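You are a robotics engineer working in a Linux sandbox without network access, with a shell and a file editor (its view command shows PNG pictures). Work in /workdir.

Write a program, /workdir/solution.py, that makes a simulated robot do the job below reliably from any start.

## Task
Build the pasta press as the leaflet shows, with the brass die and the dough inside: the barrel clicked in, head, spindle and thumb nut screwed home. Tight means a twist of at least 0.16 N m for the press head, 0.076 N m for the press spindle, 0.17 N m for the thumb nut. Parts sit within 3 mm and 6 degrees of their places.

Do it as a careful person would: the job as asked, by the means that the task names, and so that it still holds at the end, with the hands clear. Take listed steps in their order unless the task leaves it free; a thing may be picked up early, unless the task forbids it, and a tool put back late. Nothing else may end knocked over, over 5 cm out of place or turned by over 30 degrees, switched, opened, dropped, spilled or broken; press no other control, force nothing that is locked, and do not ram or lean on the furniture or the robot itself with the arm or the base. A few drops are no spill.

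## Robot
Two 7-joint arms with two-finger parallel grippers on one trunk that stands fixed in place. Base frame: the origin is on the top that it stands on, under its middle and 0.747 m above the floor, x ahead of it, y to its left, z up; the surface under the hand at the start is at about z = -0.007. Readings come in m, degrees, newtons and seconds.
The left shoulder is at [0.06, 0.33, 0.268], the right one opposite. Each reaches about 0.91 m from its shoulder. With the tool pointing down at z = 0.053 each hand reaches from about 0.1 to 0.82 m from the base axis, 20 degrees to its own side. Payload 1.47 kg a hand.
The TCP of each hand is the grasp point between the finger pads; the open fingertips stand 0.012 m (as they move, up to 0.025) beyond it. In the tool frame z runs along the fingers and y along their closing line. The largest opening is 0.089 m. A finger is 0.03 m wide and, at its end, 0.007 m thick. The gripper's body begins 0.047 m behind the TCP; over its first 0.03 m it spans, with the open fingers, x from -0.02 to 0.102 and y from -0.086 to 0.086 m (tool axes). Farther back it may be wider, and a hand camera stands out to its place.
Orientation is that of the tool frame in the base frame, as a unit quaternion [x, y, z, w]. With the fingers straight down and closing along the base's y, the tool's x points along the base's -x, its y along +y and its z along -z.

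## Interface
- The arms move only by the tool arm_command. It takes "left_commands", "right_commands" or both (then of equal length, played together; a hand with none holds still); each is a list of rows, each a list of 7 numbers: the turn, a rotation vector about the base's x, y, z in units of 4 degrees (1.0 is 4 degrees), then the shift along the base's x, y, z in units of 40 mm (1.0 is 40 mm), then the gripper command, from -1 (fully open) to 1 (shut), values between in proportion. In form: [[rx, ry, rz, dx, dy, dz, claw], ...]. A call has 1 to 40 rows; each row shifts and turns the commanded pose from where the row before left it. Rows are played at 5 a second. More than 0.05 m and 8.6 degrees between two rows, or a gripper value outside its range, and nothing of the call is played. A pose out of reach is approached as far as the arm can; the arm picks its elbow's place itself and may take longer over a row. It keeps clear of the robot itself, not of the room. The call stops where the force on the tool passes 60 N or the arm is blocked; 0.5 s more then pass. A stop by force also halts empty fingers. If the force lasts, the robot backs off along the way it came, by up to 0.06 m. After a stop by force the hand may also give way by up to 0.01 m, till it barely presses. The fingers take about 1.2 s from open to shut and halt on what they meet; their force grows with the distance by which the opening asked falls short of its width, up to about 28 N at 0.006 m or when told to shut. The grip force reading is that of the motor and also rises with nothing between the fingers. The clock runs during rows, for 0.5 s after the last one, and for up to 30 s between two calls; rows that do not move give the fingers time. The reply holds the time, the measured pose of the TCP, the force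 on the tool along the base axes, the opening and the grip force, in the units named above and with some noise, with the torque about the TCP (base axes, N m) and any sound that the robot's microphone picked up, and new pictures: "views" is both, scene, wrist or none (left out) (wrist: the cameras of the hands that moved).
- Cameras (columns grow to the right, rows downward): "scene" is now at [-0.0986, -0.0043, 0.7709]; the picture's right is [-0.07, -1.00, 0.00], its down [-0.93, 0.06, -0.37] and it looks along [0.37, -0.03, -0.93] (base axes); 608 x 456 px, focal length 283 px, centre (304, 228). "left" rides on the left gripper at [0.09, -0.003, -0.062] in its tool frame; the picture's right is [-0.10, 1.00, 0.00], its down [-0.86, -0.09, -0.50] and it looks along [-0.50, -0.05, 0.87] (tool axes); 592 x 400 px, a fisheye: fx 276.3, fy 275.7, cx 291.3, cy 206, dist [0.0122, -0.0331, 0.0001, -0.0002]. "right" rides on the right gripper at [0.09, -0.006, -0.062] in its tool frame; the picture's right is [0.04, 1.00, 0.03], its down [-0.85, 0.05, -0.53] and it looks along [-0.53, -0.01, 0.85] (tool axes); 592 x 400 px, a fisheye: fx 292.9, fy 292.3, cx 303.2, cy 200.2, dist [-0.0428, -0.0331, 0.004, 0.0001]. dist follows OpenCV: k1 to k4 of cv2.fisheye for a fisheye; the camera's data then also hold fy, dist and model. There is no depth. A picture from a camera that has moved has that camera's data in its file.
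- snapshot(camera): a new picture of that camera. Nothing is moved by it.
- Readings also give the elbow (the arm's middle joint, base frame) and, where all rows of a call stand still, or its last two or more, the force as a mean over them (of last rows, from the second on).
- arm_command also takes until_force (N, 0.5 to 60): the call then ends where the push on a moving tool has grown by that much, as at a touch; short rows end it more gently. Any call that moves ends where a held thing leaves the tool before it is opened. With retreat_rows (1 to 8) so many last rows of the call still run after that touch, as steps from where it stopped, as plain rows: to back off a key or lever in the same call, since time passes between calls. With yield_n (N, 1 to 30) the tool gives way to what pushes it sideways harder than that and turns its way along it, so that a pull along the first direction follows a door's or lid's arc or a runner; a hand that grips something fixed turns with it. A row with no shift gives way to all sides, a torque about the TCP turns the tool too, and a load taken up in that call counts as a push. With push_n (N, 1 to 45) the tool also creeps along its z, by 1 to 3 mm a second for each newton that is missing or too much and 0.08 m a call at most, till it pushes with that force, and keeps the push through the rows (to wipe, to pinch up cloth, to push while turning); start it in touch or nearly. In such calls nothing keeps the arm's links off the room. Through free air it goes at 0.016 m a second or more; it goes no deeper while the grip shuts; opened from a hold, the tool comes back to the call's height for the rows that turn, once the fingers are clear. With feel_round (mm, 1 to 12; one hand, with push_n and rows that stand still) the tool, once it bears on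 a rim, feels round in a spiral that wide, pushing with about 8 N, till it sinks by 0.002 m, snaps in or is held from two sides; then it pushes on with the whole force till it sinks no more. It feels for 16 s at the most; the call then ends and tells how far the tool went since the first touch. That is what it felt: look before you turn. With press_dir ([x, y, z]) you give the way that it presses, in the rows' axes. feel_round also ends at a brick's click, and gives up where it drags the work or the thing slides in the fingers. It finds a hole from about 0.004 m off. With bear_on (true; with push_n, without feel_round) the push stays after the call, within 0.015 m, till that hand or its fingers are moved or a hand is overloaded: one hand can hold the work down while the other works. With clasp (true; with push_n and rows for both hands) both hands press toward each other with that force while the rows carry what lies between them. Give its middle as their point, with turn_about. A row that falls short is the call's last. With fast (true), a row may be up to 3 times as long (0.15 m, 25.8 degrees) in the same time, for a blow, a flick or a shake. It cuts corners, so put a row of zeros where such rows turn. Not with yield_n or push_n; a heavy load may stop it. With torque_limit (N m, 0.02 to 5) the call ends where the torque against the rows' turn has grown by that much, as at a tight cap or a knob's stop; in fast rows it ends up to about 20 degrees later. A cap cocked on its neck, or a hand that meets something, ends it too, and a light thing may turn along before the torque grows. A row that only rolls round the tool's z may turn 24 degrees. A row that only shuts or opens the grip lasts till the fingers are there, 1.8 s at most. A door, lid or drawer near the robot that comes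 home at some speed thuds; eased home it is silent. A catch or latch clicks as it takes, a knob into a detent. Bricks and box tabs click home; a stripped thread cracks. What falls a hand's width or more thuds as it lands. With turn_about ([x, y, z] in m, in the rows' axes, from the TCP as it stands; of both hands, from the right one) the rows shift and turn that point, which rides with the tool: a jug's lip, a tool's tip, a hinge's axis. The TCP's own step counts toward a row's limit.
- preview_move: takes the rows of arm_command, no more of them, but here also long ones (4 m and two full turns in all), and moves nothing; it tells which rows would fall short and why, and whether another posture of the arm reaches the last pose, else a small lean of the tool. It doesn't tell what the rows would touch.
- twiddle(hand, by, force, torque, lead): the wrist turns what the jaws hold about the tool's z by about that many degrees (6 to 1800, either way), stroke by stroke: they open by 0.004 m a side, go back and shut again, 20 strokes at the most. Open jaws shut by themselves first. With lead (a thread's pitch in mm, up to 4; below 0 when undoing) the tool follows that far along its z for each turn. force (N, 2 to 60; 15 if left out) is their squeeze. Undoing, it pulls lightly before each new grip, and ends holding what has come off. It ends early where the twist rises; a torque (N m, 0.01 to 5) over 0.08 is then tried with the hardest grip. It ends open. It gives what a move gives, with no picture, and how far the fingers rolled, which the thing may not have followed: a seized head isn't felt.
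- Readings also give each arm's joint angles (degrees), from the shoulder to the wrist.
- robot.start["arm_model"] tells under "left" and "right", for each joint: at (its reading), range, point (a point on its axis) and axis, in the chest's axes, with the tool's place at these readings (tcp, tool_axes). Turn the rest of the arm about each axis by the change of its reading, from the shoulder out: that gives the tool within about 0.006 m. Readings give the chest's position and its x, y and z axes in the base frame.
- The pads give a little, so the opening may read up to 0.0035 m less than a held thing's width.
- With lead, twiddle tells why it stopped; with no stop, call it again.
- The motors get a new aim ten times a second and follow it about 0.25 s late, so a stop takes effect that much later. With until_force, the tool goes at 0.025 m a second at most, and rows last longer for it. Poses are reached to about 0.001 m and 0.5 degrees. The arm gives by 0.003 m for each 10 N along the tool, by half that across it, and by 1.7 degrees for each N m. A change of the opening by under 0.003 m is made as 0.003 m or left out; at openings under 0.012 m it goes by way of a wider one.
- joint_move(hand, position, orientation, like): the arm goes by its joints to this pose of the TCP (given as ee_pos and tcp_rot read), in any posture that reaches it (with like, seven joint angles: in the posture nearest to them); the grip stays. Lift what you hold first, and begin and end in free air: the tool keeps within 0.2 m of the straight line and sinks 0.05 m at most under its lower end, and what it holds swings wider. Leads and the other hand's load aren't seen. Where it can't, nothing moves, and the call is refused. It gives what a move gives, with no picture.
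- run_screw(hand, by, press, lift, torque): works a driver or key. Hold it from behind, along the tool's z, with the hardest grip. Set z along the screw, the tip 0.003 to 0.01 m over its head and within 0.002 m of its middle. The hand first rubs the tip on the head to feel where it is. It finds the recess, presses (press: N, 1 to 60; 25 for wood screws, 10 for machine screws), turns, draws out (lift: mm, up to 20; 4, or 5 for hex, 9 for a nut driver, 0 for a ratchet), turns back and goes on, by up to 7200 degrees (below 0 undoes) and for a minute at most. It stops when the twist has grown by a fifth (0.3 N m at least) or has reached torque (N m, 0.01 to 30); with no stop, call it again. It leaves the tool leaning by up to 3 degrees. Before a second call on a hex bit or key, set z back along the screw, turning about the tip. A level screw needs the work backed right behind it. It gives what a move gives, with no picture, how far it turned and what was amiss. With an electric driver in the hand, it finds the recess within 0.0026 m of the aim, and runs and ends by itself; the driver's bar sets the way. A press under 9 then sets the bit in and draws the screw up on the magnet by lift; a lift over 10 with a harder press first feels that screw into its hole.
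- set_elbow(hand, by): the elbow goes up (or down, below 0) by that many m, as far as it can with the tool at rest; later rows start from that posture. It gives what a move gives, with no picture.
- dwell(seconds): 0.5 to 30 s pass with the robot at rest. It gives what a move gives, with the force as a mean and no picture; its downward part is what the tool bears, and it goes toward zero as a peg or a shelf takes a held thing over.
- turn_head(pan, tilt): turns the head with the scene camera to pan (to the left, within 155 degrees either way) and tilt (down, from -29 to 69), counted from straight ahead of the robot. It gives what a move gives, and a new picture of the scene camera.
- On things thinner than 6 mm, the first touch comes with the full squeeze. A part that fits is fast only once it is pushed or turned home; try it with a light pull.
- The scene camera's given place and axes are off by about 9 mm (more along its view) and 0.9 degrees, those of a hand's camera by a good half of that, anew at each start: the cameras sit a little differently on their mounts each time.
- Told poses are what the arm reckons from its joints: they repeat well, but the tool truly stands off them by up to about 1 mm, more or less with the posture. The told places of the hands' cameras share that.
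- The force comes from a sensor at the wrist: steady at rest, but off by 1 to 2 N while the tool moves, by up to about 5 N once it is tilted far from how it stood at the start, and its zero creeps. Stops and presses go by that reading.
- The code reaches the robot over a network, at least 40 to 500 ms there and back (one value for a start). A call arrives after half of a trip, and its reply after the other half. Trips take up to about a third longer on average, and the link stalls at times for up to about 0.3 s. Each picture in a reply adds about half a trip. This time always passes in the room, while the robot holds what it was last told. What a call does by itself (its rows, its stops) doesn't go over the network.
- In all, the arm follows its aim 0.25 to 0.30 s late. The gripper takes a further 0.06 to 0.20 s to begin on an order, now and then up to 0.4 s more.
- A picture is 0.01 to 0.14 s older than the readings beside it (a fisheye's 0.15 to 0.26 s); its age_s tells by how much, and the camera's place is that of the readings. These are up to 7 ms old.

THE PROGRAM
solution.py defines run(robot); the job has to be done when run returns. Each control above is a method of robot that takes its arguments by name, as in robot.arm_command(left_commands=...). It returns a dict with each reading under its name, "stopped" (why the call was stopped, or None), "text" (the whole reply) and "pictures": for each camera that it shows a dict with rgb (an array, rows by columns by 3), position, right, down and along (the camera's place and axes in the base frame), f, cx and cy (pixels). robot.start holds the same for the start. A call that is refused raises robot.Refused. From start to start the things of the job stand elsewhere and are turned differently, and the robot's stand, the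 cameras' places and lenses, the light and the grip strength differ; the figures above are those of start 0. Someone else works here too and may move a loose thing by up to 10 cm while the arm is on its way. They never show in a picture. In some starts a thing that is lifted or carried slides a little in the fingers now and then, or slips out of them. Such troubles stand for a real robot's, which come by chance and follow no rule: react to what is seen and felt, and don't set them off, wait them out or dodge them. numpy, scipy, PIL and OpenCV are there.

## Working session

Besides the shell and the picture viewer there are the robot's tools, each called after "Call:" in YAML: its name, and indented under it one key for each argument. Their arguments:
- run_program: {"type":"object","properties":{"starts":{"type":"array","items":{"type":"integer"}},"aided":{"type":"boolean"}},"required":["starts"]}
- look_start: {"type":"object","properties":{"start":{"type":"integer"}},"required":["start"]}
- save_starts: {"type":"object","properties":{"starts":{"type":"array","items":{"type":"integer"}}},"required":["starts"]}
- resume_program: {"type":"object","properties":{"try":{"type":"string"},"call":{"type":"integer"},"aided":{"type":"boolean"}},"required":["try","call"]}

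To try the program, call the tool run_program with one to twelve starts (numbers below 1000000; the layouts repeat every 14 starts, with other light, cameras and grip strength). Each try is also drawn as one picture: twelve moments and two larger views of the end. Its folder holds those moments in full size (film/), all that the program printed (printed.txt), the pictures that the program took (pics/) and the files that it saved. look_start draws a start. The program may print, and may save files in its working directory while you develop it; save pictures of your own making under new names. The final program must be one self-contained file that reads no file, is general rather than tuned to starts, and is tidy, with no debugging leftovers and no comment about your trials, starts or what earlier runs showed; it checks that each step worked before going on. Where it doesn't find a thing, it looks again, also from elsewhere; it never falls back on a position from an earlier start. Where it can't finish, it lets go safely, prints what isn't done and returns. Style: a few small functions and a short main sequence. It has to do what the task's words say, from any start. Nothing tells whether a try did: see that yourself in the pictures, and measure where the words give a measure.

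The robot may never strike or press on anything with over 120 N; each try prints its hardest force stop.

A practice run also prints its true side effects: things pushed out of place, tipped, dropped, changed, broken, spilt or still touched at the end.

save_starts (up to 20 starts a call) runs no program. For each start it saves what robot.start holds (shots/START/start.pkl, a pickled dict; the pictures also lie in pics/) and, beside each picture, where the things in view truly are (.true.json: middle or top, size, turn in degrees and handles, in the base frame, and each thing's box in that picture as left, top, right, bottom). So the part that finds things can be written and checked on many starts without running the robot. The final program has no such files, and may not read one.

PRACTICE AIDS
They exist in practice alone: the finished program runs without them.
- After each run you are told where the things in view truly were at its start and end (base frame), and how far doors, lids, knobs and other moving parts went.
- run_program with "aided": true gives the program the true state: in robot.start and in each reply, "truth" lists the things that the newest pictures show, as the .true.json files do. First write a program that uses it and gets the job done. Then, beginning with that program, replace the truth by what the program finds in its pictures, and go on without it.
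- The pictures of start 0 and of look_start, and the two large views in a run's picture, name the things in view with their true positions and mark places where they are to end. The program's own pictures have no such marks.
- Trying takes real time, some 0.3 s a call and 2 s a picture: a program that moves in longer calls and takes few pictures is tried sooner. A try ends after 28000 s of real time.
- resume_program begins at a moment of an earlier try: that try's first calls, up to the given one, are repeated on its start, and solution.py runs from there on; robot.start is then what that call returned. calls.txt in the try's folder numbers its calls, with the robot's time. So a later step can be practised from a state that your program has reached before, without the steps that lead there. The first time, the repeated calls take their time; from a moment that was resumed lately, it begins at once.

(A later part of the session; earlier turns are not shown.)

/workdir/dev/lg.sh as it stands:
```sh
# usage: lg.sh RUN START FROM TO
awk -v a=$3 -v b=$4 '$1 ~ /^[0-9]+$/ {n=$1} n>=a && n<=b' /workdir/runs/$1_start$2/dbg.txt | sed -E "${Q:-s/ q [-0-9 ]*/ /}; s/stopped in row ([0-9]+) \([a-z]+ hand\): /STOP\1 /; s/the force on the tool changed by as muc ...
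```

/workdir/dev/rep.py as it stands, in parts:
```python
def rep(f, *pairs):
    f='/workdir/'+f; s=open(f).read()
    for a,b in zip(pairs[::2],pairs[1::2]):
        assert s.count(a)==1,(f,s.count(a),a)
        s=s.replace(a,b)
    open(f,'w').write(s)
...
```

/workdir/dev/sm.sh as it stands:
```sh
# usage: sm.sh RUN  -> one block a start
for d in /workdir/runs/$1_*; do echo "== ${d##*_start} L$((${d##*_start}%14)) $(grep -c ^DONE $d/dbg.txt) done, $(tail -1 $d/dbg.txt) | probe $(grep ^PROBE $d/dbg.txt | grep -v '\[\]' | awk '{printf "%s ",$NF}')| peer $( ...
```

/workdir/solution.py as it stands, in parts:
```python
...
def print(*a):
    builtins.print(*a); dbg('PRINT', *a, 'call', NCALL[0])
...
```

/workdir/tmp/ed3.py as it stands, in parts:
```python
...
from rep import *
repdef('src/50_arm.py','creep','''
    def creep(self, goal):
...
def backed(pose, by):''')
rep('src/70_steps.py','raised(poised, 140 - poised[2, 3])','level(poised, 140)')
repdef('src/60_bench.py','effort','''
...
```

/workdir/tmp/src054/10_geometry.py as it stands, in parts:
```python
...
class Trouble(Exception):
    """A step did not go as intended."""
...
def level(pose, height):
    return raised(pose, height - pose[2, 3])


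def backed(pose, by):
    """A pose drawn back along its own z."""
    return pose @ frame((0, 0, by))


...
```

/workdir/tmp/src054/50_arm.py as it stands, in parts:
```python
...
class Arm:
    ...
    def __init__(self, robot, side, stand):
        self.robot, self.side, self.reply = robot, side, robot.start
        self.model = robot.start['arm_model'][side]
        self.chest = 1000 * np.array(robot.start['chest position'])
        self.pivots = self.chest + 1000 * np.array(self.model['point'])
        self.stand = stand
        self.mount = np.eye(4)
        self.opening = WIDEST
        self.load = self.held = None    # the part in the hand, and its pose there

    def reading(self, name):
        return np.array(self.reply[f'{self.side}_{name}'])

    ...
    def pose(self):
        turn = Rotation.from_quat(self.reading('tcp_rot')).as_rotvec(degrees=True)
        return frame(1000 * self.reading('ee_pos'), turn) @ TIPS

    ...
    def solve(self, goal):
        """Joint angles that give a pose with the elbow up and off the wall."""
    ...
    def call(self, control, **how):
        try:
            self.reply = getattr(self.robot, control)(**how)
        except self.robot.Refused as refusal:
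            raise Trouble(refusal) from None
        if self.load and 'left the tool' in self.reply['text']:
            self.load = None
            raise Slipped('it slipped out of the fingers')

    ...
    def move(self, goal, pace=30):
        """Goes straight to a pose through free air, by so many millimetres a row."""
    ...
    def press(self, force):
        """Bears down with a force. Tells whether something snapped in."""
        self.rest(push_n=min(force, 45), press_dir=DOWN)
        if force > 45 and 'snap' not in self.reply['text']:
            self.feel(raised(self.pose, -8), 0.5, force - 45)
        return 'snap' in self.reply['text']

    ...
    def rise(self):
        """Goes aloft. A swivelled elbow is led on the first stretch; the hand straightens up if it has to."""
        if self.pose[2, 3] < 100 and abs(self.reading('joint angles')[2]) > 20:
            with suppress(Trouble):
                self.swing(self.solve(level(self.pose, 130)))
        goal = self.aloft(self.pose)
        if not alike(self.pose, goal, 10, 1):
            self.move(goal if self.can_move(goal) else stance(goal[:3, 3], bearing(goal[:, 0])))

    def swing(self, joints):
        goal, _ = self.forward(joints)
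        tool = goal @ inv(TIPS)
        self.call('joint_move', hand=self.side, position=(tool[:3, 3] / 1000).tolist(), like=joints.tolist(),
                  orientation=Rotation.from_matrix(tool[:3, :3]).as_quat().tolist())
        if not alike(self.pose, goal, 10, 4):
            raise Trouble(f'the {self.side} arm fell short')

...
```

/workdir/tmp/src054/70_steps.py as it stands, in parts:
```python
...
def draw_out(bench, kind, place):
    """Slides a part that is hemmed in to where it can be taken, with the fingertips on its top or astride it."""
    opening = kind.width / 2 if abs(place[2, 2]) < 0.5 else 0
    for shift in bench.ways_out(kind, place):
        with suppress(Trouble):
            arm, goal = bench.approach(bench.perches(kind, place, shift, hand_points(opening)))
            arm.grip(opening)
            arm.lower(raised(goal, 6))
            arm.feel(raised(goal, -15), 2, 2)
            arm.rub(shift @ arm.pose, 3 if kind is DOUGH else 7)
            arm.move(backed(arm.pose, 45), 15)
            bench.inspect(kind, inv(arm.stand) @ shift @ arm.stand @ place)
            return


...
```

```bash
cd /workdir && W=230 sh dev/lg.sh 054 5033 186 222 | cut -c1-230
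```

```text
186 holds_fast/<genexpr>/feel l t440 (205.2 -25.1 165.1 h-118.9 t0.4) F -0.03 -0.19 -3.3 w45.2 25.7 
PULL barrel False
187 enter/feel l t443 (205.3 -25.3 228.9 h-118.9 t0.4) F -0.22 -0.27 -3.3 w45.2 25.7 
   held barrel (205.7 -23.8 166.3 h-95.8 t1.1) TRUE 206 -24 z165..255 yaw 84 tilt 1 SLID [-0.2 -0.2 -0.9] [-0.1  0.6 -7.1] call 188
189 hop/swing l t448 (205.9 -23.8 228.9 h-112.4 t-0.6) F -0.3 -0.4 -3.1 w45.2 25.6 
191 enter/move l t450 (206.3 -23.4 211.5 h-112.4 t-0.6) F -0.25 -0.36 -3.28 w45.2 25.8 
   held barrel (206.4 -23.0 149.0 h-89.3 t-0.1) TRUE 206 -23 z148..237 yaw 90 tilt 1
193 enter/move l t456 (205.6 -24.1 202.9 h-109.0 t-0.6) F -0.35 -0.15 -3.11 w45.2 25.4 
194 enter/feel l t462 (205.7 -24.3 154.9 h-108.4 t-0.6) F -0.5 -0.1 -2.3 w45.2 26.1 STOP26 force
195 holds_fast/feel l t463 (205.8 -24.2 156.8 h-108.4 t-0.6) F -0.36 -0.17 -3.15 w45.2 25.9 
196 holds_fast/<genexpr>/feel l t466 (205.7 -24.0 163.9 h-108.4 t-0.6) F -0.04 -0.3 -3.34 w45.2 25.8 
PULL barrel False
197 enter/rest l t471 (206.1 -24.0 147.0 h-108.8 t-0.5) F -0.67 -0.76 -0.42 w45.2 25.6 went [0.0002, 0.0005, -0.0077] heard: snap STOP3 it sank and bears again, or is held from two sides
198 enter/feel l t472 (206.1 -24.0 147.0 h-108.8 t-0.5) F -0.03 -1.43 -2.45 w45.2 25.7 
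199 grip/rest l t474 (206.1 -24.0 146.9 h-108.8 t-0.5) F -0.09 -0.34 -0.04 w58.7 0.1 
200 let_go/move l t476 (205.5 -23.1 192.4 h-108.8 t-0.5) F -0.14 -0.21 0.11 w58.7 0.1 
201 let_go/move l t478 (206.5 -24.2 192.1 h-108.8 t-0.5) F -0.31 -0.27 0.16 w58.7 0.1 
203 rise/move l t481 (206.1 -24.2 319.4 h-108.8 t-0.5) F -0.27 -0.17 0.53 w58.7 0.1 
204 travel/swing l t484 (206.3 -23.8 319.9 h0.7 t0.1) F -0.2 -0.3 0.1 w58.7 0.2 
206 grip/rest l t486 (206.0 -23.6 319.9 h0.6 t0.1) F -0.09 -0.26 0.35 w58.7 0.0 
207 lower/move l t488 (206.4 -22.9 186.0 h0.7 t0.1) F 0.02 -0.55 -0.04 w58.7 0.0 
208 creep/feel l t491 (206.0 -22.9 135.5 h0.7 t0.1) F -0.11 -0.13 0.31 w58.7 0.1 
209 grip/rest l t494 (206.0 -23.1 135.8 h0.7 t-0.4) F -0.16 -0.2 0.49 w45.5 27.7 
210 <genexpr>/press/rest l t495 (206.4 -23.0 132.5 h1.0 t-0.4) F -1.65 4.98 10.49 w45.5 27.9 
211 <genexpr>/press/rest l t497 (206.8 -23.1 130.4 h1.1 t-0.3) F -2.9 10.24 21.89 w45.5 27.9 
212 <genexpr>/press/rest l t498 (206.8 -23.1 130.4 h1.1 t-0.3) F -5.64 16.51 34.48 w45.5 27.5 
213 <genexpr>/press/rest l t500 (206.8 -23.1 130.3 h1.1 t-0.3) F -7.57 21.15 43.83 w45.5 28.1 
214 <genexpr>/press/rest l t501 (206.8 -23.1 130.3 h1.1 t-0.3) F -7.72 21.53 44.83 w45.5 27.9 
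215 <genexpr>/press/feel l t504 (206.6 -23.0 130.5 h1.3 t-0.2) F -0.4 -0.4 1.0 w45.5 27.7 stops so far: 1, the hardest at 62 N STOP11 the force on the tool passed its limit at 62 N (the readings are from after the stop)
216 grip/rest l t506 (206.6 -23.0 130.4 h1.3 t-0.2) F -0.26 -0.14 0.46 w59.1 0.0 stops so far: 1, the hardest at 62 N
217 let_go/move l t508 (206.7 -23.3 175.6 h1.3 t-0.1) F -0.19 -0.16 0.24 w59.1 0.1 stops so far: 1, the hardest at 62 N
218 lower/move l t509 (206.7 -23.3 175.4 h0.5 t-0.2) F -0.16 -0.33 0.17 w59.1 0.2 stops so far: 1, the hardest at 62 N
219 creep/feel l t512 (205.4 -23.1 136.1 h0.5 t-0.2) F -0.28 -0.29 0.45 w59.1 0.1 stops so far: 1, the hardest at 62 N
220 grip/rest l t514 (205.4 -23.0 136.2 h0.6 t-0.2) F -0.35 0.06 0.56 w45.5 28.4 stops so far: 1, the hardest at 62 N
221 holds_fast/feel l t516 (205.4 -23.0 136.2 h0.6 t-0.2) F 0.08 -1.07 -2.15 w45.5 27.9 stops so far: 1, the hardest at 62 N
222 holds_fast/<genexpr>/feel l t517 (205.4 -23.0 136.2 h0.6 t-0.2) F -0.7 0.4 0.3 w45.5 27.9 stops so far: 1, the hardest at 62 N STOP3 force
```

```bash
cd /workdir && python - <<'E'
import sys; sys.path.insert(0,'dev')
from rep import *
rep('src/50_arm.py','''        self.load = self.held = None    # the part in the hand, and its pose there
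''','''        self.load = self.held = None    # the part in the hand, and its pose there
        self.snapped = False
''','''            raise Trouble(refusal) from None
''','''            raise Trouble(refusal) from None
        self.snapped |= 'snap' in self.reply['text']
''','''Tells whether something snapped in."""''','''Tells whether something has snapped in by now."""''',
'''force > 45 and 'snap' not in self.reply['text']:''','''force > 45 and not self.snapped:''',
'''        return 'snap' in self.reply['text']''','''        return self.snapped''',
'''A swivelled elbow is led on the first stretch; the hand straightens up if it has to."""
        if self.pose[2, 3] < 100 and abs(self.reading('joint angles')[2]) > 20:
            with suppress(Trouble):
                self.swing(self.solve(level(self.pose, 130)))
''','''A swivelled elbow is led on the first stretches; the hand straightens up if it has to."""
        for height in (130, 220):
            if self.pose[2, 3] < height - 30 and abs(self.reading('joint angles')[2]) > 10:
                with suppress(Trouble):
                    self.swing(self.solve(level(self.pose, height)))
''')
rep('src/70_steps.py','''            arm.move(backed(arm.pose, 45), 15)
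            bench.inspect''','''            arm.move(backed(arm.pose, 25), 15)
            bench.inspect''')
E
grep -h -o ".\{30\}snap.\{0,30\}" runs/05[0-4]*/dbg.txt | sed 's/[-0-9.]\+/N/g' | sort | uniq -c | sort -rn | head; grep -h "snap" runs/05[0-4]*/dbg.txt | awk '{print $2}' | sort | uniq -c;  Q='s/zzz//' W=200 sh dev/lg.sh 054 5031 770 782
```

```text
     19  N N N N N N N  heard: snap
      6 q N N N N N N N  heard: snap
      5 N N N N N N N  heard: snap
      5  N N N N N N  heard: snap
      1 N, N, N] heard: snap stopped in row N (left hand):
      1  N N N N N N N  heard: snap stops so far: N, the hardest 
     34 <genexpr>/press/rest
      1 install/enter/rest
      2 let_go/grip/rest
   sight thumb nut (644.5 597.4 -8.8 h137.9 t0.0) TRUE 644 598 z-9..6 yaw 84 tilt 0 like 0.86
771 grip/rest l t1760 (645.2 597.8 -4.6 h38.0 t-8.1) F 0.78 0.08 0.78 w27.1 27.9 q -15 43 -9 93 7 36 9  stops so far: 2
772 fetch/move l t1762 (640.9 594.4 30.6 h38.0 t-8.2) F 0.92 -0.17 0.07 w27.1 28.0 q -14 38 -10 94 7 39 10  stops so far: 2
   held thumb nut (640.2 593.9 26.5 h137.9 t-0.1) TRUE 640 594 z26..41 yaw 84 tilt 0
774 hop/move l t1766 (641.3 594.8 45.9 h38.0 t-8.2) F 0.84 -0.18 0.14 w27.1 27.8 q -14 37 -10 94 6 41 10  stops so far: 2
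775 hop/swing l t1767 (633.2 550.7 45.7 h48.0 t-6.4) F 0.9 0.0 0.0 w27.1 28.2 q -9 34 -12 99 8 41 22  stops so far: 2
776 hop/move l t1768 (633.0 550.6 61.0 h47.9 t-6.5) F 0.74 -0.03 0.14 w27.1 27.7 q -9 32 -12 99 7 42 22  stops so far: 2
777 hop/swing l t1769 (617.3 510.2 60.7 h57.8 t-4.7) F 1.0 -0.2 0.4 w26.7 27.6 q -6 28 -12 104 6 42 36  stops so far: 2
778 hop/move l t1773 (617.1 510.4 225.4 h57.8 t-4.7) F 0.59 -0.29 0.06 w26.7 27.7 q -5 18 -14 91 3 66 37  stops so far: 2
779 hop/swing l t1774 (594.6 473.0 225.9 h67.4 t-3.9) F 0.9 0.0 0.1 w26.7 28.0 q -1 12 -14 98 1 65 51  stops so far: 2
780 hop/move l t1776 (594.1 472.3 291.3 h67.4 t-3.9) F 0.61 -0.2 0.67 w0.0 9.9 q -1 11 -14 89 1 76 51  heard: thud stops so far: 2 STOP6 the held thing left the tool
PRINT thumb nut: it slipped out of the fingers call 780
781 grip/rest l t1777 (594.1 472.3 291.2 h67.4 t-3.9) F 0.83 -0.19 0.43 w13.9 0.1 q -1 11 -14 89 1 76 51  heard: thud, thud stops so far: 2
782 let_go/move l t1779 (591.9 470.5 335.8 h67.4 t-3.9) F 0.55 -0.31 0.77 w13.9 0.0 q -1 12 -14 81 1 83 51  stops so far: 2
```

```bash
cd /workdir; grep -n "snapped" src/*.py; awk 'length>118{print FILENAME": "FNR}' src/*.py; grep -B3 -A1 "let_go/grip/rest.*snap" runs/05[0-4]*/dbg.txt | sed 's/ q [-0-9 ]*/ /' | cut -c1-210; grep -n "snap\|Arm.__init__\|Arm.call" dev/hook.py dev/tail.py
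```

```text
src/50_arm.py:24:        self.snapped = False
src/50_arm.py:109:        self.snapped |= 'snap' in self.reply['text']
src/50_arm.py:164:        """Bears down with a force. Tells whether something has snapped in by now."""
src/50_arm.py:166:        if force > 45 and not self.snapped:
src/50_arm.py:168:        return self.snapped
runs/052_start5001/dbg.txt-PULL brass die False
runs/052_start5001/dbg.txt-984 install/enter/rest l t2220 (186.8 -20.8 168.3 h-58.4 t0.6) F -0.56 -0.09 2.59 w36.0 27.8 the left tool went since the first touch: [0.0, -0.0013, -0.0068] stops so far: 1, the har
runs/052_start5001/dbg.txt-985 install/enter/feel l t2221 (186.6 -20.7 170.8 h-58.4 t0.6) F -0.19 -0.29 -1.74 w36.0 27.5 stops so far: 1, the hardest at 63 N
runs/052_start5001/dbg.txt:986 let_go/grip/rest l t2222 (186.6 -20.7 170.7 h-58.4 t0.6) F -0.14 -0.36 -0.87 w50.0 0.1 heard: snap stops so far: 1, the hardest at 63 N
runs/052_start5001/dbg.txt-987 enter/let_go/move l t2224 (186.6 -21.3 215.5 h-58.4 t0.6) F -0.21 -0.3 -0.6 w50.0 0.1 stops so far: 1, the hardest at 63 N
--
runs/054_start5035/dbg.txt-   held barrel (204.6 -12.1 145.4 h89.5 t-0.0) TRUE 205 -12 z146..234 yaw -90 tilt 0
runs/054_start5035/dbg.txt-177 install/enter/move l t348 (206.2 -12.3 198.4 h10.1 t0.2) F 0.07 0.07 -3.06 w45.2 27.7 
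runs/054_start5035/dbg.txt-178 install/enter/feel l t354 (205.3 -12.6 145.8 h9.6 t0.2) F 0.12 0.11 -3.1 w45.2 27.6 
runs/054_start5035/dbg.txt:179 let_go/grip/rest l t356 (205.3 -12.6 145.8 h9.6 t0.2) F 0.08 0.1 -0.44 w58.8 0.0 heard: snap
runs/054_start5035/dbg.txt-180 enter/let_go/move l t357 (206.2 -12.5 191.0 h9.6 t0.2) F 0.05 0.22 0.19 w58.8 0.1 
```

```bash
cd /workdir && W=170 sh dev/lg.sh 054 5035 186 206; grep -c snap runs/05[0-4]*/dbg.txt | grep -v ":1$"
```

```text
186 lower/move l t364 (204.9 -11.7 181.9 h-0.2 t-0.4) F 0.2 -0.08 -0.28 w58.8 0.0 
187 lower/move l t365 (204.8 -12.8 182.0 h-0.2 t0.4) F 0.13 -0.02 0.15 w58.8 0.1 
188 creep/feel l t368 (205.5 -12.9 132.1 h-0.3 t-0.4) F 0.16 0.09 0.23 w58.8 0.1 
189 grip/rest l t369 (205.4 -12.5 132.4 h-0.2 t-0.3) F 0.11 0.83 0.64 w44.5 28.2 
190 <genexpr>/press/rest l t370 (205.4 -12.5 132.4 h-0.2 t-0.3) F -3.02 8.19 13.87 w44.5 27.6 
191 <genexpr>/press/rest l t372 (205.4 -12.5 132.4 h-0.2 t-0.3) F -5.31 12.73 24.5 w44.5 27.8 
192 <genexpr>/press/rest l t373 (205.5 -12.5 132.3 h-0.2 t-0.5) F -7.26 16.83 33.68 w44.5 28.2 
193 <genexpr>/press/rest l t374 (205.5 -12.5 132.2 h-0.2 t-0.7) F -9.65 21.79 44.39 w44.5 28.3 
194 <genexpr>/press/rest l t375 (205.5 -12.5 132.2 h-0.2 t-0.7) F -9.68 21.73 44.59 w44.5 27.7 
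195 <genexpr>/press/feel l t377 (206.2 -12.3 127.8 h-0.3 t-0.3) F -0.4 0.6 0.6 w44.5 27.8 STOP7 force
196 grip/rest l t378 (205.2 -12.4 127.9 h-0.3 t-0.3) F -0.02 0.12 0.26 w58.0 0.1 
197 let_go/move l t380 (205.0 -12.8 172.9 h-0.3 t-0.3) F 0.07 0.12 0.08 w58.0 0.1 
198 lower/move l t381 (205.0 -12.7 172.7 h0.2 t-0.4) F 0.34 -0.03 0.11 w58.0 0.0 
199 creep/feel l t384 (205.0 -12.6 132.4 h-0.3 t0.4) F 0.11 -0.16 -0.03 w58.0 0.1 
200 grip/rest l t386 (205.0 -12.2 132.6 h-0.3 t0.4) F 0.11 0.54 0.41 w44.5 27.4 
201 holds_fast/feel l t387 (205.0 -12.2 132.6 h-0.3 t0.4) F 0.6 -0.56 -2.49 w44.5 27.2 
202 holds_fast/<genexpr>/feel l t388 (205.0 -12.2 132.6 h-0.3 t0.4) F 0.1 0.8 0.2 w44.5 27.8 STOP3 force
203 holds_fast/<genexpr>/feel l t390 (205.0 -12.2 132.6 h-0.3 t0.4) F 0.0 0.9 0.3 w44.5 27.6 STOP4 force
204 holds_fast/<genexpr>/feel l t391 (205.0 -12.2 132.6 h-0.3 t0.4) F 0.0 0.8 0.3 w44.5 28.0 STOP4 force
PULL barrel True
205 grip/rest l t392 (205.0 -12.1 132.6 h-0.3 t0.5) F 0.11 0.33 0.14 w58.0 0.2 
206 let_go/move l t394 (205.5 -13.3 177.8 h-0.2 t0.4) F 0.16 0.27 0.2 w58.0 0.1 
runs/051_start5008/dbg.txt:0
```

```bash
cd /workdir && cat src/[0-9]*.py > solution.py && python -m py_compile solution.py && (python -m pyflakes solution.py 2>&1 | head); python - <<'E'
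import ast,re
s=open('/workdir/solution.py').read(); t=ast.parse(s)
names=[n.name for n in ast.walk(t) if isinstance(n,(ast.FunctionDef,ast.ClassDef))]+[x.id for n in t.body if isinstance(n,ast.Assign) for x in n.targets if isinstance(x,ast.Name)]
print('unused',[n for n in names if len(re.findall(r'\b'+n+r'\b',s))<2]); print(len(s.splitlines()),'lines'); print(re.findall(r'.*(?:truth|open\(|pickle|debug|trial).*',s))
E
rm -rf tmp/src055; cp -r src tmp/src055; md5sum solution.py
```

```text
python3.13: No module named pyflakes
unused ['run']
1314 lines
[]
c4fabd365fb71e1bb756b02dc6e18a36  solution.py
```

Call:
run_program:
  starts: [6006,6007,6008,6009,6010,6011,6012,6013,6014,6016]

```text
start 6006: the program ran to its end; ended at 1839 s after 756 calls; force stops 0; side effects: none; picture: runs/055_start6006/film.png
truly, at the start (base frame, m): brass die middle [0.109, 0.192, 0.002], turned -119.0 degrees; pasta dough middle [0.329, 0.203, 0.011], turned -66.0 degrees; press piston middle [0.27, 0.114, 0.004], turned -62.0 degrees; press crank middle [0.053, -0.2, 0.017], turned -90.0 degrees; press barrel middle [0.322, 0.007, 0.039], turned -89.0 degrees; press head middle [0.159, -0.15, 0.008], turned -77.0 degrees; press spindle middle [0.285, -0.176, 0.052], turned -122.0 degrees; thumb nut middle [0.188, -0.299, 0.001], turned -53.0 degrees; pasta press leaflet middle [0.5, -0.026, 0.125], turned -97.0 degrees; spindle block middle [0.285, -0.176, 0.01], turned -122.0 degrees; dowel middle [0.295, 0.411, 0.016], turned 178.0 degrees; dowel middle [0.248, 0.413, 0.016], turned 178.0 degrees
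truly, at the end (base frame, m): press piston middle [0.205, -0.031, 0.15], turned -92.0 degrees; press crank middle [0.201, 0.008, 0.263], turned 96.0 degrees; press barrel middle [0.205, -0.031, 0.126], turned -92.0 degrees; press head middle [0.205, -0.031, 0.171], turned -128.0 degrees; press spindle middle [0.205, -0.031, 0.212], turned 8.0 degrees; thumb nut middle [0.205, -0.031, 0.26], turned -77.0 degrees; dowel middle [0.295, 0.411, 0.016], turned 178.0 degrees; dowel middle [0.248, 0.413, 0.016], turned 178.0 degrees; dowel middle [0.199, 0.414, 0.016], turned -2.0 degrees; dowel rest middle [0.223, 0.413, 0.004], turned -92.0 degrees; dowel middle [0.154, 0.415, 0.016], turned 178.0 degrees; spindle block middle [0.285, -0.176, 0.01], turned -122.0 degrees; pasta press leaflet middle [0.5, -0.026, 0.125], turned -97.0 degrees; rack knob middle [0.163, 0.57, 0.012], turned -92.0 degrees; steel die middle [0.1, 0.102, 0.002], turned -72.0 degrees
crank: it has to be set down and taken anew
The pasta press is built.

start 6007: the program ran to its end; ended at 1645 s after 598 calls; force stops 0; side effects: none; picture: runs/055_start6007/film.png
truly, at the start (base frame, m): brass die middle [0.426, 0.126, -0.001], turned 68.0 degrees; pasta dough middle [0.296, 0.342, 0.008], turned 45.0 degrees; press piston middle [0.431, 0.247, 0.001], turned 20.0 degrees; press crank middle [0.71, 0.399, 0.013], turned 25.0 degrees; press barrel middle [0.404, 0.327, 0.032], turned 70.0 degrees; press head middle [0.638, 0.262, 0.005], turned 68.0 degrees; press spindle middle [0.6, 0.458, 0.044], turned 17.0 degrees; thumb nut middle [0.511, 0.496, -0.001], turned 38.0 degrees; pasta press leaflet middle [0.379, 0.604, 0.121], turned 42.0 degrees; spindle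 block middle [0.6, 0.458, 0.007], turned 17.0 degrees
truly, at the end (base frame, m): press crank middle [0.534, 0.335, 0.233], turned -25.0 degrees; press barrel middle [0.501, 0.35, 0.11], turned 42.0 degrees; press head middle [0.501, 0.35, 0.15], turned -98.0 degrees; press spindle middle [0.501, 0.35, 0.188], turned 66.0 degrees; thumb nut middle [0.501, 0.35, 0.23], turned 55.0 degrees; rack head middle [0.226, -0.149, 0.003], turned 133.0 degrees; spindle block middle [0.6, 0.458, 0.007], turned 17.0 degrees; pasta press leaflet middle [0.379, 0.604, 0.121], turned 42.0 degrees; steel die middle [0.48, 0.18, -0.001], turned 63.0 degrees
The pasta press is built.

start 6008: the program ran to its end; ended at 1701 s after 680 calls; force stops 0; side effects: none; picture: runs/055_start6008/film.png
truly, at the start (base frame, m): brass die middle [0.084, 0.201, 0.0], turned -66.0 degrees; pasta dough middle [0.272, 0.149, 0.01], turned -81.0 degrees; press piston middle [0.2, 0.201, 0.002], turned -96.0 degrees; press crank middle [0.057, -0.145, 0.016], turned -97.0 degrees; press barrel middle [0.24, 0.072, 0.037], turned -75.0 degrees; press head middle [0.14, -0.166, 0.007], turned -97.0 degrees; press spindle middle [0.271, -0.179, 0.05], turned -83.0 degrees; thumb nut middle [0.13, -0.268, 0.0], turned -107.0 degrees; pasta press leaflet middle [0.486, -0.022, 0.12], turned -101.0 degrees; dowel middle [0.299, 0.414, 0.013], turned -4.0 degrees; dowel middle [0.255, 0.417, 0.013], turned -4.0 degrees; spindle block middle [0.271, -0.179, 0.009], turned -83.0 degrees; dowel middle [0.21, 0.42, 0.013], turned -4.0 degrees; dowel rest middle [0.233, 0.418, 0.002], turned -94.0 degrees; dowel middle [0.165, 0.422, 0.013], turned -4.0 degrees; drying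 rack leaflet middle [0.536, 0.694, 0.12], turned -94.0 degrees
truly, at the end (base frame, m): press piston middle [0.198, -0.026, 0.146], turned -118.0 degrees; press crank middle [0.194, 0.014, 0.26], turned 96.0 degrees; press barrel middle [0.198, -0.026, 0.124], turned 85.0 degrees; press head middle [0.198, -0.026, 0.169], turned 120.0 degrees; press spindle middle [0.198, -0.026, 0.21], turned 7.0 degrees; thumb nut middle [0.198, -0.026, 0.257], turned -84.0 degrees; dowel middle [0.299, 0.414, 0.013], turned -4.0 degrees; dowel middle [0.255, 0.417, 0.013], turned -4.0 degrees; dowel middle [0.21, 0.42, 0.013], turned -4.0 degrees; dowel rest middle [0.233, 0.418, 0.002], turned -94.0 degrees; dowel middle [0.165, 0.422, 0.013], turned -4.0 degrees; spindle block middle [0.271, -0.179, 0.009], turned -83.0 degrees; pasta press leaflet middle [0.486, -0.022, 0.12], turned -101.0 degrees; rack knob middle [0.179, 0.577, 0.01], turned -94.0 degrees; steel die middle [0.098, 0.111, 0.0], turned -74.0 degrees
The pasta press is built.

start 6009: the program ran to its end; ended at 1709 s after 682 calls; force stops 0; side effects: none; picture: runs/055_start6009/film.png
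truly, at the start (base frame, m): brass die middle [0.112, 0.221, 0.008], turned -66.0 degrees; pasta dough middle [0.348, 0.178, 0.017], turned -124.0 degrees; press piston middle [0.188, 0.217, 0.01], turned -115.0 degrees; press crank middle [0.049, -0.202, 0.022], turned -73.0 degrees; press barrel middle [0.213, 0.089, 0.042], turned -38.0 degrees; press head middle [0.144, -0.17, 0.014], turned -82.0 degrees; press spindle middle [0.253, -0.141, 0.055], turned -105.0 degrees; thumb nut middle [0.225, -0.271, 0.007], turned -66.0 degrees; pasta press leaflet middle [0.431, -0.152, 0.125], turned -88.0 degrees; dowel middle [0.29, 0.421, 0.023], turned 177.0 degrees; drying rack leaflet middle [0.515, 0.704, 0.125], turned -93.0 degrees; dowel middle [0.242, 0.424, 0.023], turned 177.0 degrees; dowel rest middle [0.216, 0.425, 0.011], turned -93.0 degrees; dowel middle [0.193, 0.426, 0.023], turned 177.0 degrees; mill paddle middle [0.233, -0.457, 0.045], turned -63.0 degrees; spindle block middle [0.253, -0.141, 0.016], turned -105.0 degrees
truly, at the end (base frame, m): press piston middle [0.187, -0.019, 0.147], turned -145.0 degrees; press crank middle [0.19, -0.057, 0.254], turned -85.0 degrees; press barrel middle [0.187, -0.019, 0.124], turned -93.0 degrees; press head middle [0.187, -0.019, 0.167], turned -26.0 degrees; press spindle middle [0.187, -0.019, 0.206], turned -173.0 degrees; thumb nut middle [0.187, -0.019, 0.251], turned 91.0 degrees; dowel middle [0.29, 0.421, 0.023], turned 177.0 degrees; dowel middle [0.242, 0.424, 0.023], turned 177.0 degrees; dowel middle [0.193, 0.426, 0.023], turned 177.0 degrees; dowel rest middle [0.216, 0.425, 0.011], turned -93.0 degrees; dowel middle [0.141, 0.429, 0.023], turned -3.0 degrees; spindle block middle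 [0.253, -0.141, 0.016], turned -105.0 degrees; pasta press leaflet middle [0.431, -0.152, 0.125], turned -88.0 degrees; steel die middle [0.084, 0.117, 0.008], turned -73.0 degrees; rack knob middle [0.159, 0.583, 0.019], turned -93.0 degrees
The pasta press is built.

start 6010: the program ran to its end; ended at 1578 s after 663 calls; force stops 0; side effects: none; picture: runs/055_start6010/film.png
truly, at the start (base frame, m): brass die middle [0.231, 0.067, -0.002], turned -105.0 degrees; pasta dough middle [0.312, 0.098, 0.006], turned -121.0 degrees; press piston middle [0.187, 0.231, -0.001], turned -68.0 degrees; press crank middle [0.075, -0.216, 0.011], turned -62.0 degrees; press barrel middle [0.118, 0.014, 0.03], turned -71.0 degrees; press head middle [0.17, -0.175, 0.003], turned -120.0 degrees; press spindle middle [0.263, -0.205, 0.041], turned -119.0 degrees; thumb nut middle [0.078, -0.135, -0.003], turned -117.0 degrees; pasta press leaflet middle [0.445, -0.149, 0.126], turned -97.0 degrees; spindle block middle [0.263, -0.205, 0.005], turned -119.0 degrees; dowel middle [0.3, 0.411, 0.011], turned -4.0 degrees; dowel middle [0.256, 0.414, 0.011], turned -4.0 degrees
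truly, at the end (base frame, m): press piston middle [0.203, -0.029, 0.127], turned -99.0 degrees; press crank middle [0.21, -0.063, 0.226], turned -78.0 degrees; press barrel middle [0.203, -0.029, 0.106], turned -93.0 degrees; press head middle [0.203, -0.029, 0.146], turned 138.0 degrees; press spindle middle [0.203, -0.029, 0.182], turned -166.0 degrees; thumb nut middle [0.203, -0.029, 0.223], turned -177.0 degrees; dowel middle [0.3, 0.411, 0.011], turned -4.0 degrees; dowel middle [0.256, 0.414, 0.011], turned -4.0 degrees; dowel middle [0.212, 0.417, 0.011], turned -4.0 degrees; dowel rest middle [0.235, 0.415, 0.0], turned -94.0 degrees; dowel middle [0.168, 0.42, 0.011], turned -4.0 degrees; pasta press leaflet middle [0.445, -0.149, 0.126], turned -97.0 degrees; rack knob middle [0.181, 0.574, 0.008], turned -94.0 degrees
The pasta press is built.

start 6011: the program ran to its end; ended at 1783 s after 687 calls; force stops 0; side effects: none; picture: runs/055_start6011/film.png
truly, at the start (base frame, m): brass die middle [0.465, 0.124, -0.001], turned 56.0 degrees; pasta dough middle [0.229, 0.347, 0.008], turned 25.0 degrees; press piston middle [0.334, 0.263, 0.001], turned 33.0 degrees; press crank middle [0.624, 0.312, 0.014], turned 82.0 degrees; press barrel middle [0.369, 0.428, 0.035], turned 64.0 degrees; press head middle [0.593, 0.473, 0.005], turned 47.0 degrees; press spindle middle [0.556, 0.563, 0.048], turned 40.0 degrees; thumb nut middle [0.64, 0.589, -0.002], turned 52.0 degrees; pasta press leaflet middle [0.294, 0.642, 0.127], turned 47.0 degrees; spindle block middle [0.556, 0.563, 0.007], turned 40.0 degrees
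truly, at the end (base frame, m): press crank middle [0.527, 0.411, 0.256], turned 28.0 degrees; press barrel middle [0.492, 0.392, 0.121], turned 48.0 degrees; press head middle [0.492, 0.392, 0.166], turned -19.0 degrees; press spindle middle [0.492, 0.393, 0.206], turned 119.0 degrees; thumb nut middle [0.492, 0.393, 0.253], turned -18.0 degrees; rack head middle [0.263, -0.128, 0.003], turned 138.0 degrees; spindle block middle [0.556, 0.563, 0.007], turned 40.0 degrees; steel die middle [0.486, 0.223, -0.001], turned 68.0 degrees
barrel: it is not where it was
The pasta press is built.

start 6012: the program ran to its end; ended at 1947 s after 628 calls; force stops 0; side effects: none; picture: runs/055_start6012/film.png
truly, at the start (base frame, m): brass die middle [0.037, -0.125, -0.001], turned -64.0 degrees; pasta dough middle [0.227, -0.145, 0.008], turned -83.0 degrees; press piston middle [0.124, -0.107, 0.001], turned -115.0 degrees; press crank middle [0.105, -0.57, 0.014], turned -64.0 degrees; press barrel middle [0.169, -0.229, 0.035], turned -57.0 degrees; press head middle [0.164, -0.456, 0.005], turned -107.0 degrees; press spindle middle [0.258, -0.459, 0.048], turned -103.0 degrees; thumb nut middle [0.283, -0.559, -0.002], turned -79.0 degrees; sieve disk middle [0.178, -0.81, 0.002], turned -84.0 degrees; dowel middle [0.222, 0.095, 0.013], turned 6.0 degrees; dowel middle [0.174, 0.09, 0.013], turned 6.0 degrees; pasta press leaflet middle [0.466, -0.331, 0.12], turned -94.0 degrees; dowel middle [0.127, 0.085, 0.013], turned 6.0 degrees; mill paddle middle [0.316, -0.78, 0.037], turned -54.0 degrees; dowel rest middle [0.152, 0.087, 0.001], turned -84.0 degrees; cross bar middle [0.082, -0.982, 0.0], turned 6.0 degrees
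truly, at the end (base frame, m): brass die middle [0.197, -0.356, 0.088], turned 132.0 degrees; pasta dough middle [0.197, -0.356, 0.114], turned -140.0 degrees; press piston middle [0.196, -0.355, 0.143], turned 155.0 degrees; press crank middle [0.23, -0.335, 0.255], turned 30.0 degrees; press barrel middle [0.196, -0.355, 0.12], turned -83.0 degrees; press head middle [0.196, -0.355, 0.164], turned -104.0 degrees; press spindle middle [0.196, -0.355, 0.205], turned 121.0 degrees; thumb nut middle [0.196, -0.355, 0.251], turned -123.0 degrees; drying rack leaflet middle [0.4, 0.413, 0.12], turned -84.0 degrees; dowel middle [0.222, 0.095, 0.013], turned 6.0 degrees; rack knob middle [0.07, 0.234, 0.01], turned -84.0 degrees; spindle block middle [0.258, -0.459, 0.007], turned -103.0 degrees; dowel middle [0.174, 0.09, 0.013], turned 6.0 degrees; pasta press leaflet middle [0.466, -0.331, 0.12], turned -94.0 degrees; steel die middle [0.073, -0.239, -0.001], turned -64.0 degrees; dowel middle [0.127, 0.085, 0.013], turned 6.0 degrees
barrel: it is not where it was
The pasta press is built.

start 6013: the program ran to its end; ended at 1766 s after 733 calls; force stops 0; side effects: none; picture: runs/055_start6013/film.png
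truly, at the start (base frame, m): brass die middle [0.064, 0.191, 0.006], turned -107.0 degrees; pasta dough middle [0.304, 0.184, 0.015], turned -104.0 degrees; press piston middle [0.182, 0.203, 0.008], turned -74.0 degrees; press crank middle [0.012, -0.116, 0.021], turned -76.0 degrees; press barrel middle [0.224, 0.068, 0.042], turned -79.0 degrees; press head middle [0.152, -0.168, 0.012], turned -85.0 degrees; press spindle middle [0.291, -0.196, 0.055], turned -84.0 degrees; thumb nut middle [0.212, -0.234, 0.005], turned -94.0 degrees; pasta press leaflet middle [0.481, 0.017, 0.126], turned -92.0 degrees; dowel middle [0.274, 0.423, 0.019], turned -179.0 degrees; dowel middle [0.23, 0.422, 0.019], turned -179.0 degrees; dowel middle [0.183, 0.421, 0.019], turned 1.0 degrees; spindle block middle [0.291, -0.196, 0.014], turned -84.0 degrees; dowel rest middle [0.206, 0.422, 0.008], turned -89.0 degrees; dowel middle [0.14, 0.421, 0.019], turned -179.0 degrees; rack knob middle [0.139, 0.576, 0.016], turned -89.0 degrees
truly, at the end (base frame, m): press piston middle [0.206, -0.023, 0.15], turned -80.0 degrees; press crank middle [0.236, 0.002, 0.263], turned 40.0 degrees; press barrel middle [0.206, -0.023, 0.128], turned 92.0 degrees; press head middle [0.206, -0.023, 0.173], turned -34.0 degrees; press spindle middle [0.206, -0.023, 0.213], turned 44.0 degrees; thumb nut middle [0.206, -0.023, 0.26], turned 128.0 degrees; dowel middle [0.274, 0.423, 0.019], turned -179.0 degrees; dowel middle [0.23, 0.422, 0.019], turned -179.0 degrees; dowel middle [0.183, 0.421, 0.019], turned 1.0 degrees; dowel rest middle [0.206, 0.422, 0.008], turned -89.0 degrees; dowel middle [0.14, 0.421, 0.019], turned -179.0 degrees; pasta press leaflet middle [0.481, 0.017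, 0.126], turned -92.0 degrees; steel die middle [0.095, 0.105, 0.006], turned -69.0 degrees; spindle block middle [0.291, -0.196, 0.014], turned -84.0 degrees
crank: it has to be set down and taken anew
The pasta press is built.

start 6014: the program ran to its end; ended at 2507 s after 1043 calls; force stops 0; side effects: none; picture: runs/055_start6014/film.png
truly, at the start (base frame, m): brass die middle [0.032, 0.186, 0.003], turned -112.0 degrees; pasta dough middle [0.378, 0.098, 0.012], turned -89.0 degrees; press piston middle [0.1, 0.208, 0.005], turned -108.0 degrees; press crank middle [0.06, -0.117, 0.018], turned -70.0 degrees; press barrel middle [0.206, 0.084, 0.039], turned -74.0 degrees; press head middle [0.141, -0.179, 0.009], turned -108.0 degrees; press spindle middle [0.318, -0.166, 0.052], turned -109.0 degrees; thumb nut middle [0.229, -0.271, 0.002], turned -110.0 degrees; pasta press leaflet middle [0.513, 0.024, 0.127], turned -97.0 degrees; dowel middle [0.316, 0.392, 0.016], turned 173.0 degrees; dowel middle [0.271, 0.397, 0.016], turned 173.0 degrees; spindle block middle [0.318, -0.166, 0.011], turned -109.0 degrees; dowel middle [0.226, 0.402, 0.016], turned 173.0 degrees; dowel rest middle [0.247, 0.4, 0.005], turned -97.0 degrees; dowel middle [0.181, 0.407, 0.016], turned 173.0 degrees
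truly, at the end (base frame, m): press crank middle [0.218, -0.013, 0.259], turned 46.0 degrees; press barrel middle [0.191, -0.042, 0.125], turned -96.0 degrees; press head middle [0.191, -0.042, 0.169], turned 102.0 degrees; press spindle middle [0.191, -0.042, 0.21], turned -132.0 degrees; thumb nut middle [0.191, -0.042, 0.256], turned 169.0 degrees; dowel middle [0.316, 0.392, 0.016], turned 173.0 degrees; dowel middle [0.271, 0.397, 0.016], turned 173.0 degrees; dowel middle [0.226, 0.402, 0.016], turned 173.0 degrees; dowel rest middle [0.247, 0.4, 0.005], turned -97.0 degrees; dowel middle [0.181, 0.407, 0.016], turned 173.0 degrees; rack knob middle [0.2, 0.561, 0.014], turned -97.0 degrees; pasta press leaflet middle [0.513, 0.024, 0.127], turned -97.0 degrees; spindle block middle [0.318, -0.166, 0.011], turned -109.0 degrees; steel die middle [0.097, 0.1, 0.003], turned -77.0 degrees
dough: it slipped out of the fingers
dough: it has to be set down and taken anew
dough: it has to be set down and taken anew
dough: it slipped out of the fingers
crank: it slipped out of the fingers
The pasta press is built.

start 6016: the program ran to its end; ended at 1838 s after 681 calls; force stops 0; side effects: none; picture: runs/055_start6016/film.png
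truly, at the start (base frame, m): brass die middle [0.494, 0.088, 0.001], turned 40.0 degrees; pasta dough middle [0.348, 0.266, 0.011], turned 32.0 degrees; press piston middle [0.427, 0.154, 0.003], turned 15.0 degrees; press crank middle [0.757, 0.372, 0.017], turned 44.0 degrees; press barrel middle [0.425, 0.308, 0.038], turned 55.0 degrees; press head middle [0.626, 0.29, 0.007], turned 6.0 degrees; press spindle middle [0.629, 0.437, 0.052], turned 73.0 degrees; thumb nut middle [0.666, 0.517, 0.0], turned 14.0 degrees; pasta press leaflet middle [0.394, 0.597, 0.12], turned 62.0 degrees; rack head middle [0.262, -0.148, 0.005], turned 134.0 degrees; spindle block middle [0.629, 0.437, 0.01], turned 73.0 degrees
truly, at the end (base frame, m): press crank middle [0.53, 0.396, 0.267], turned 84.0 degrees; press barrel middle [0.526, 0.356, 0.127], turned 43.0 degrees; press head middle [0.526, 0.356, 0.173], turned 36.0 degrees; press spindle middle [0.526, 0.356, 0.215], turned 175.0 degrees; thumb nut middle [0.526, 0.356, 0.264], turned 100.0 degrees; rack head middle [0.262, -0.148, 0.005], turned 134.0 degrees; spindle block middle [0.629, 0.437, 0.01], turned 73.0 degrees; pasta press leaflet middle [0.394, 0.597, 0.12], turned 62.0 degrees; steel die middle [0.508, 0.187, 0.001], turned 64.0 degrees; rack knob middle [0.136, -0.104, 0.011], turned 44.0 degrees
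barrel: it is not where it was
The pasta press is built.
```

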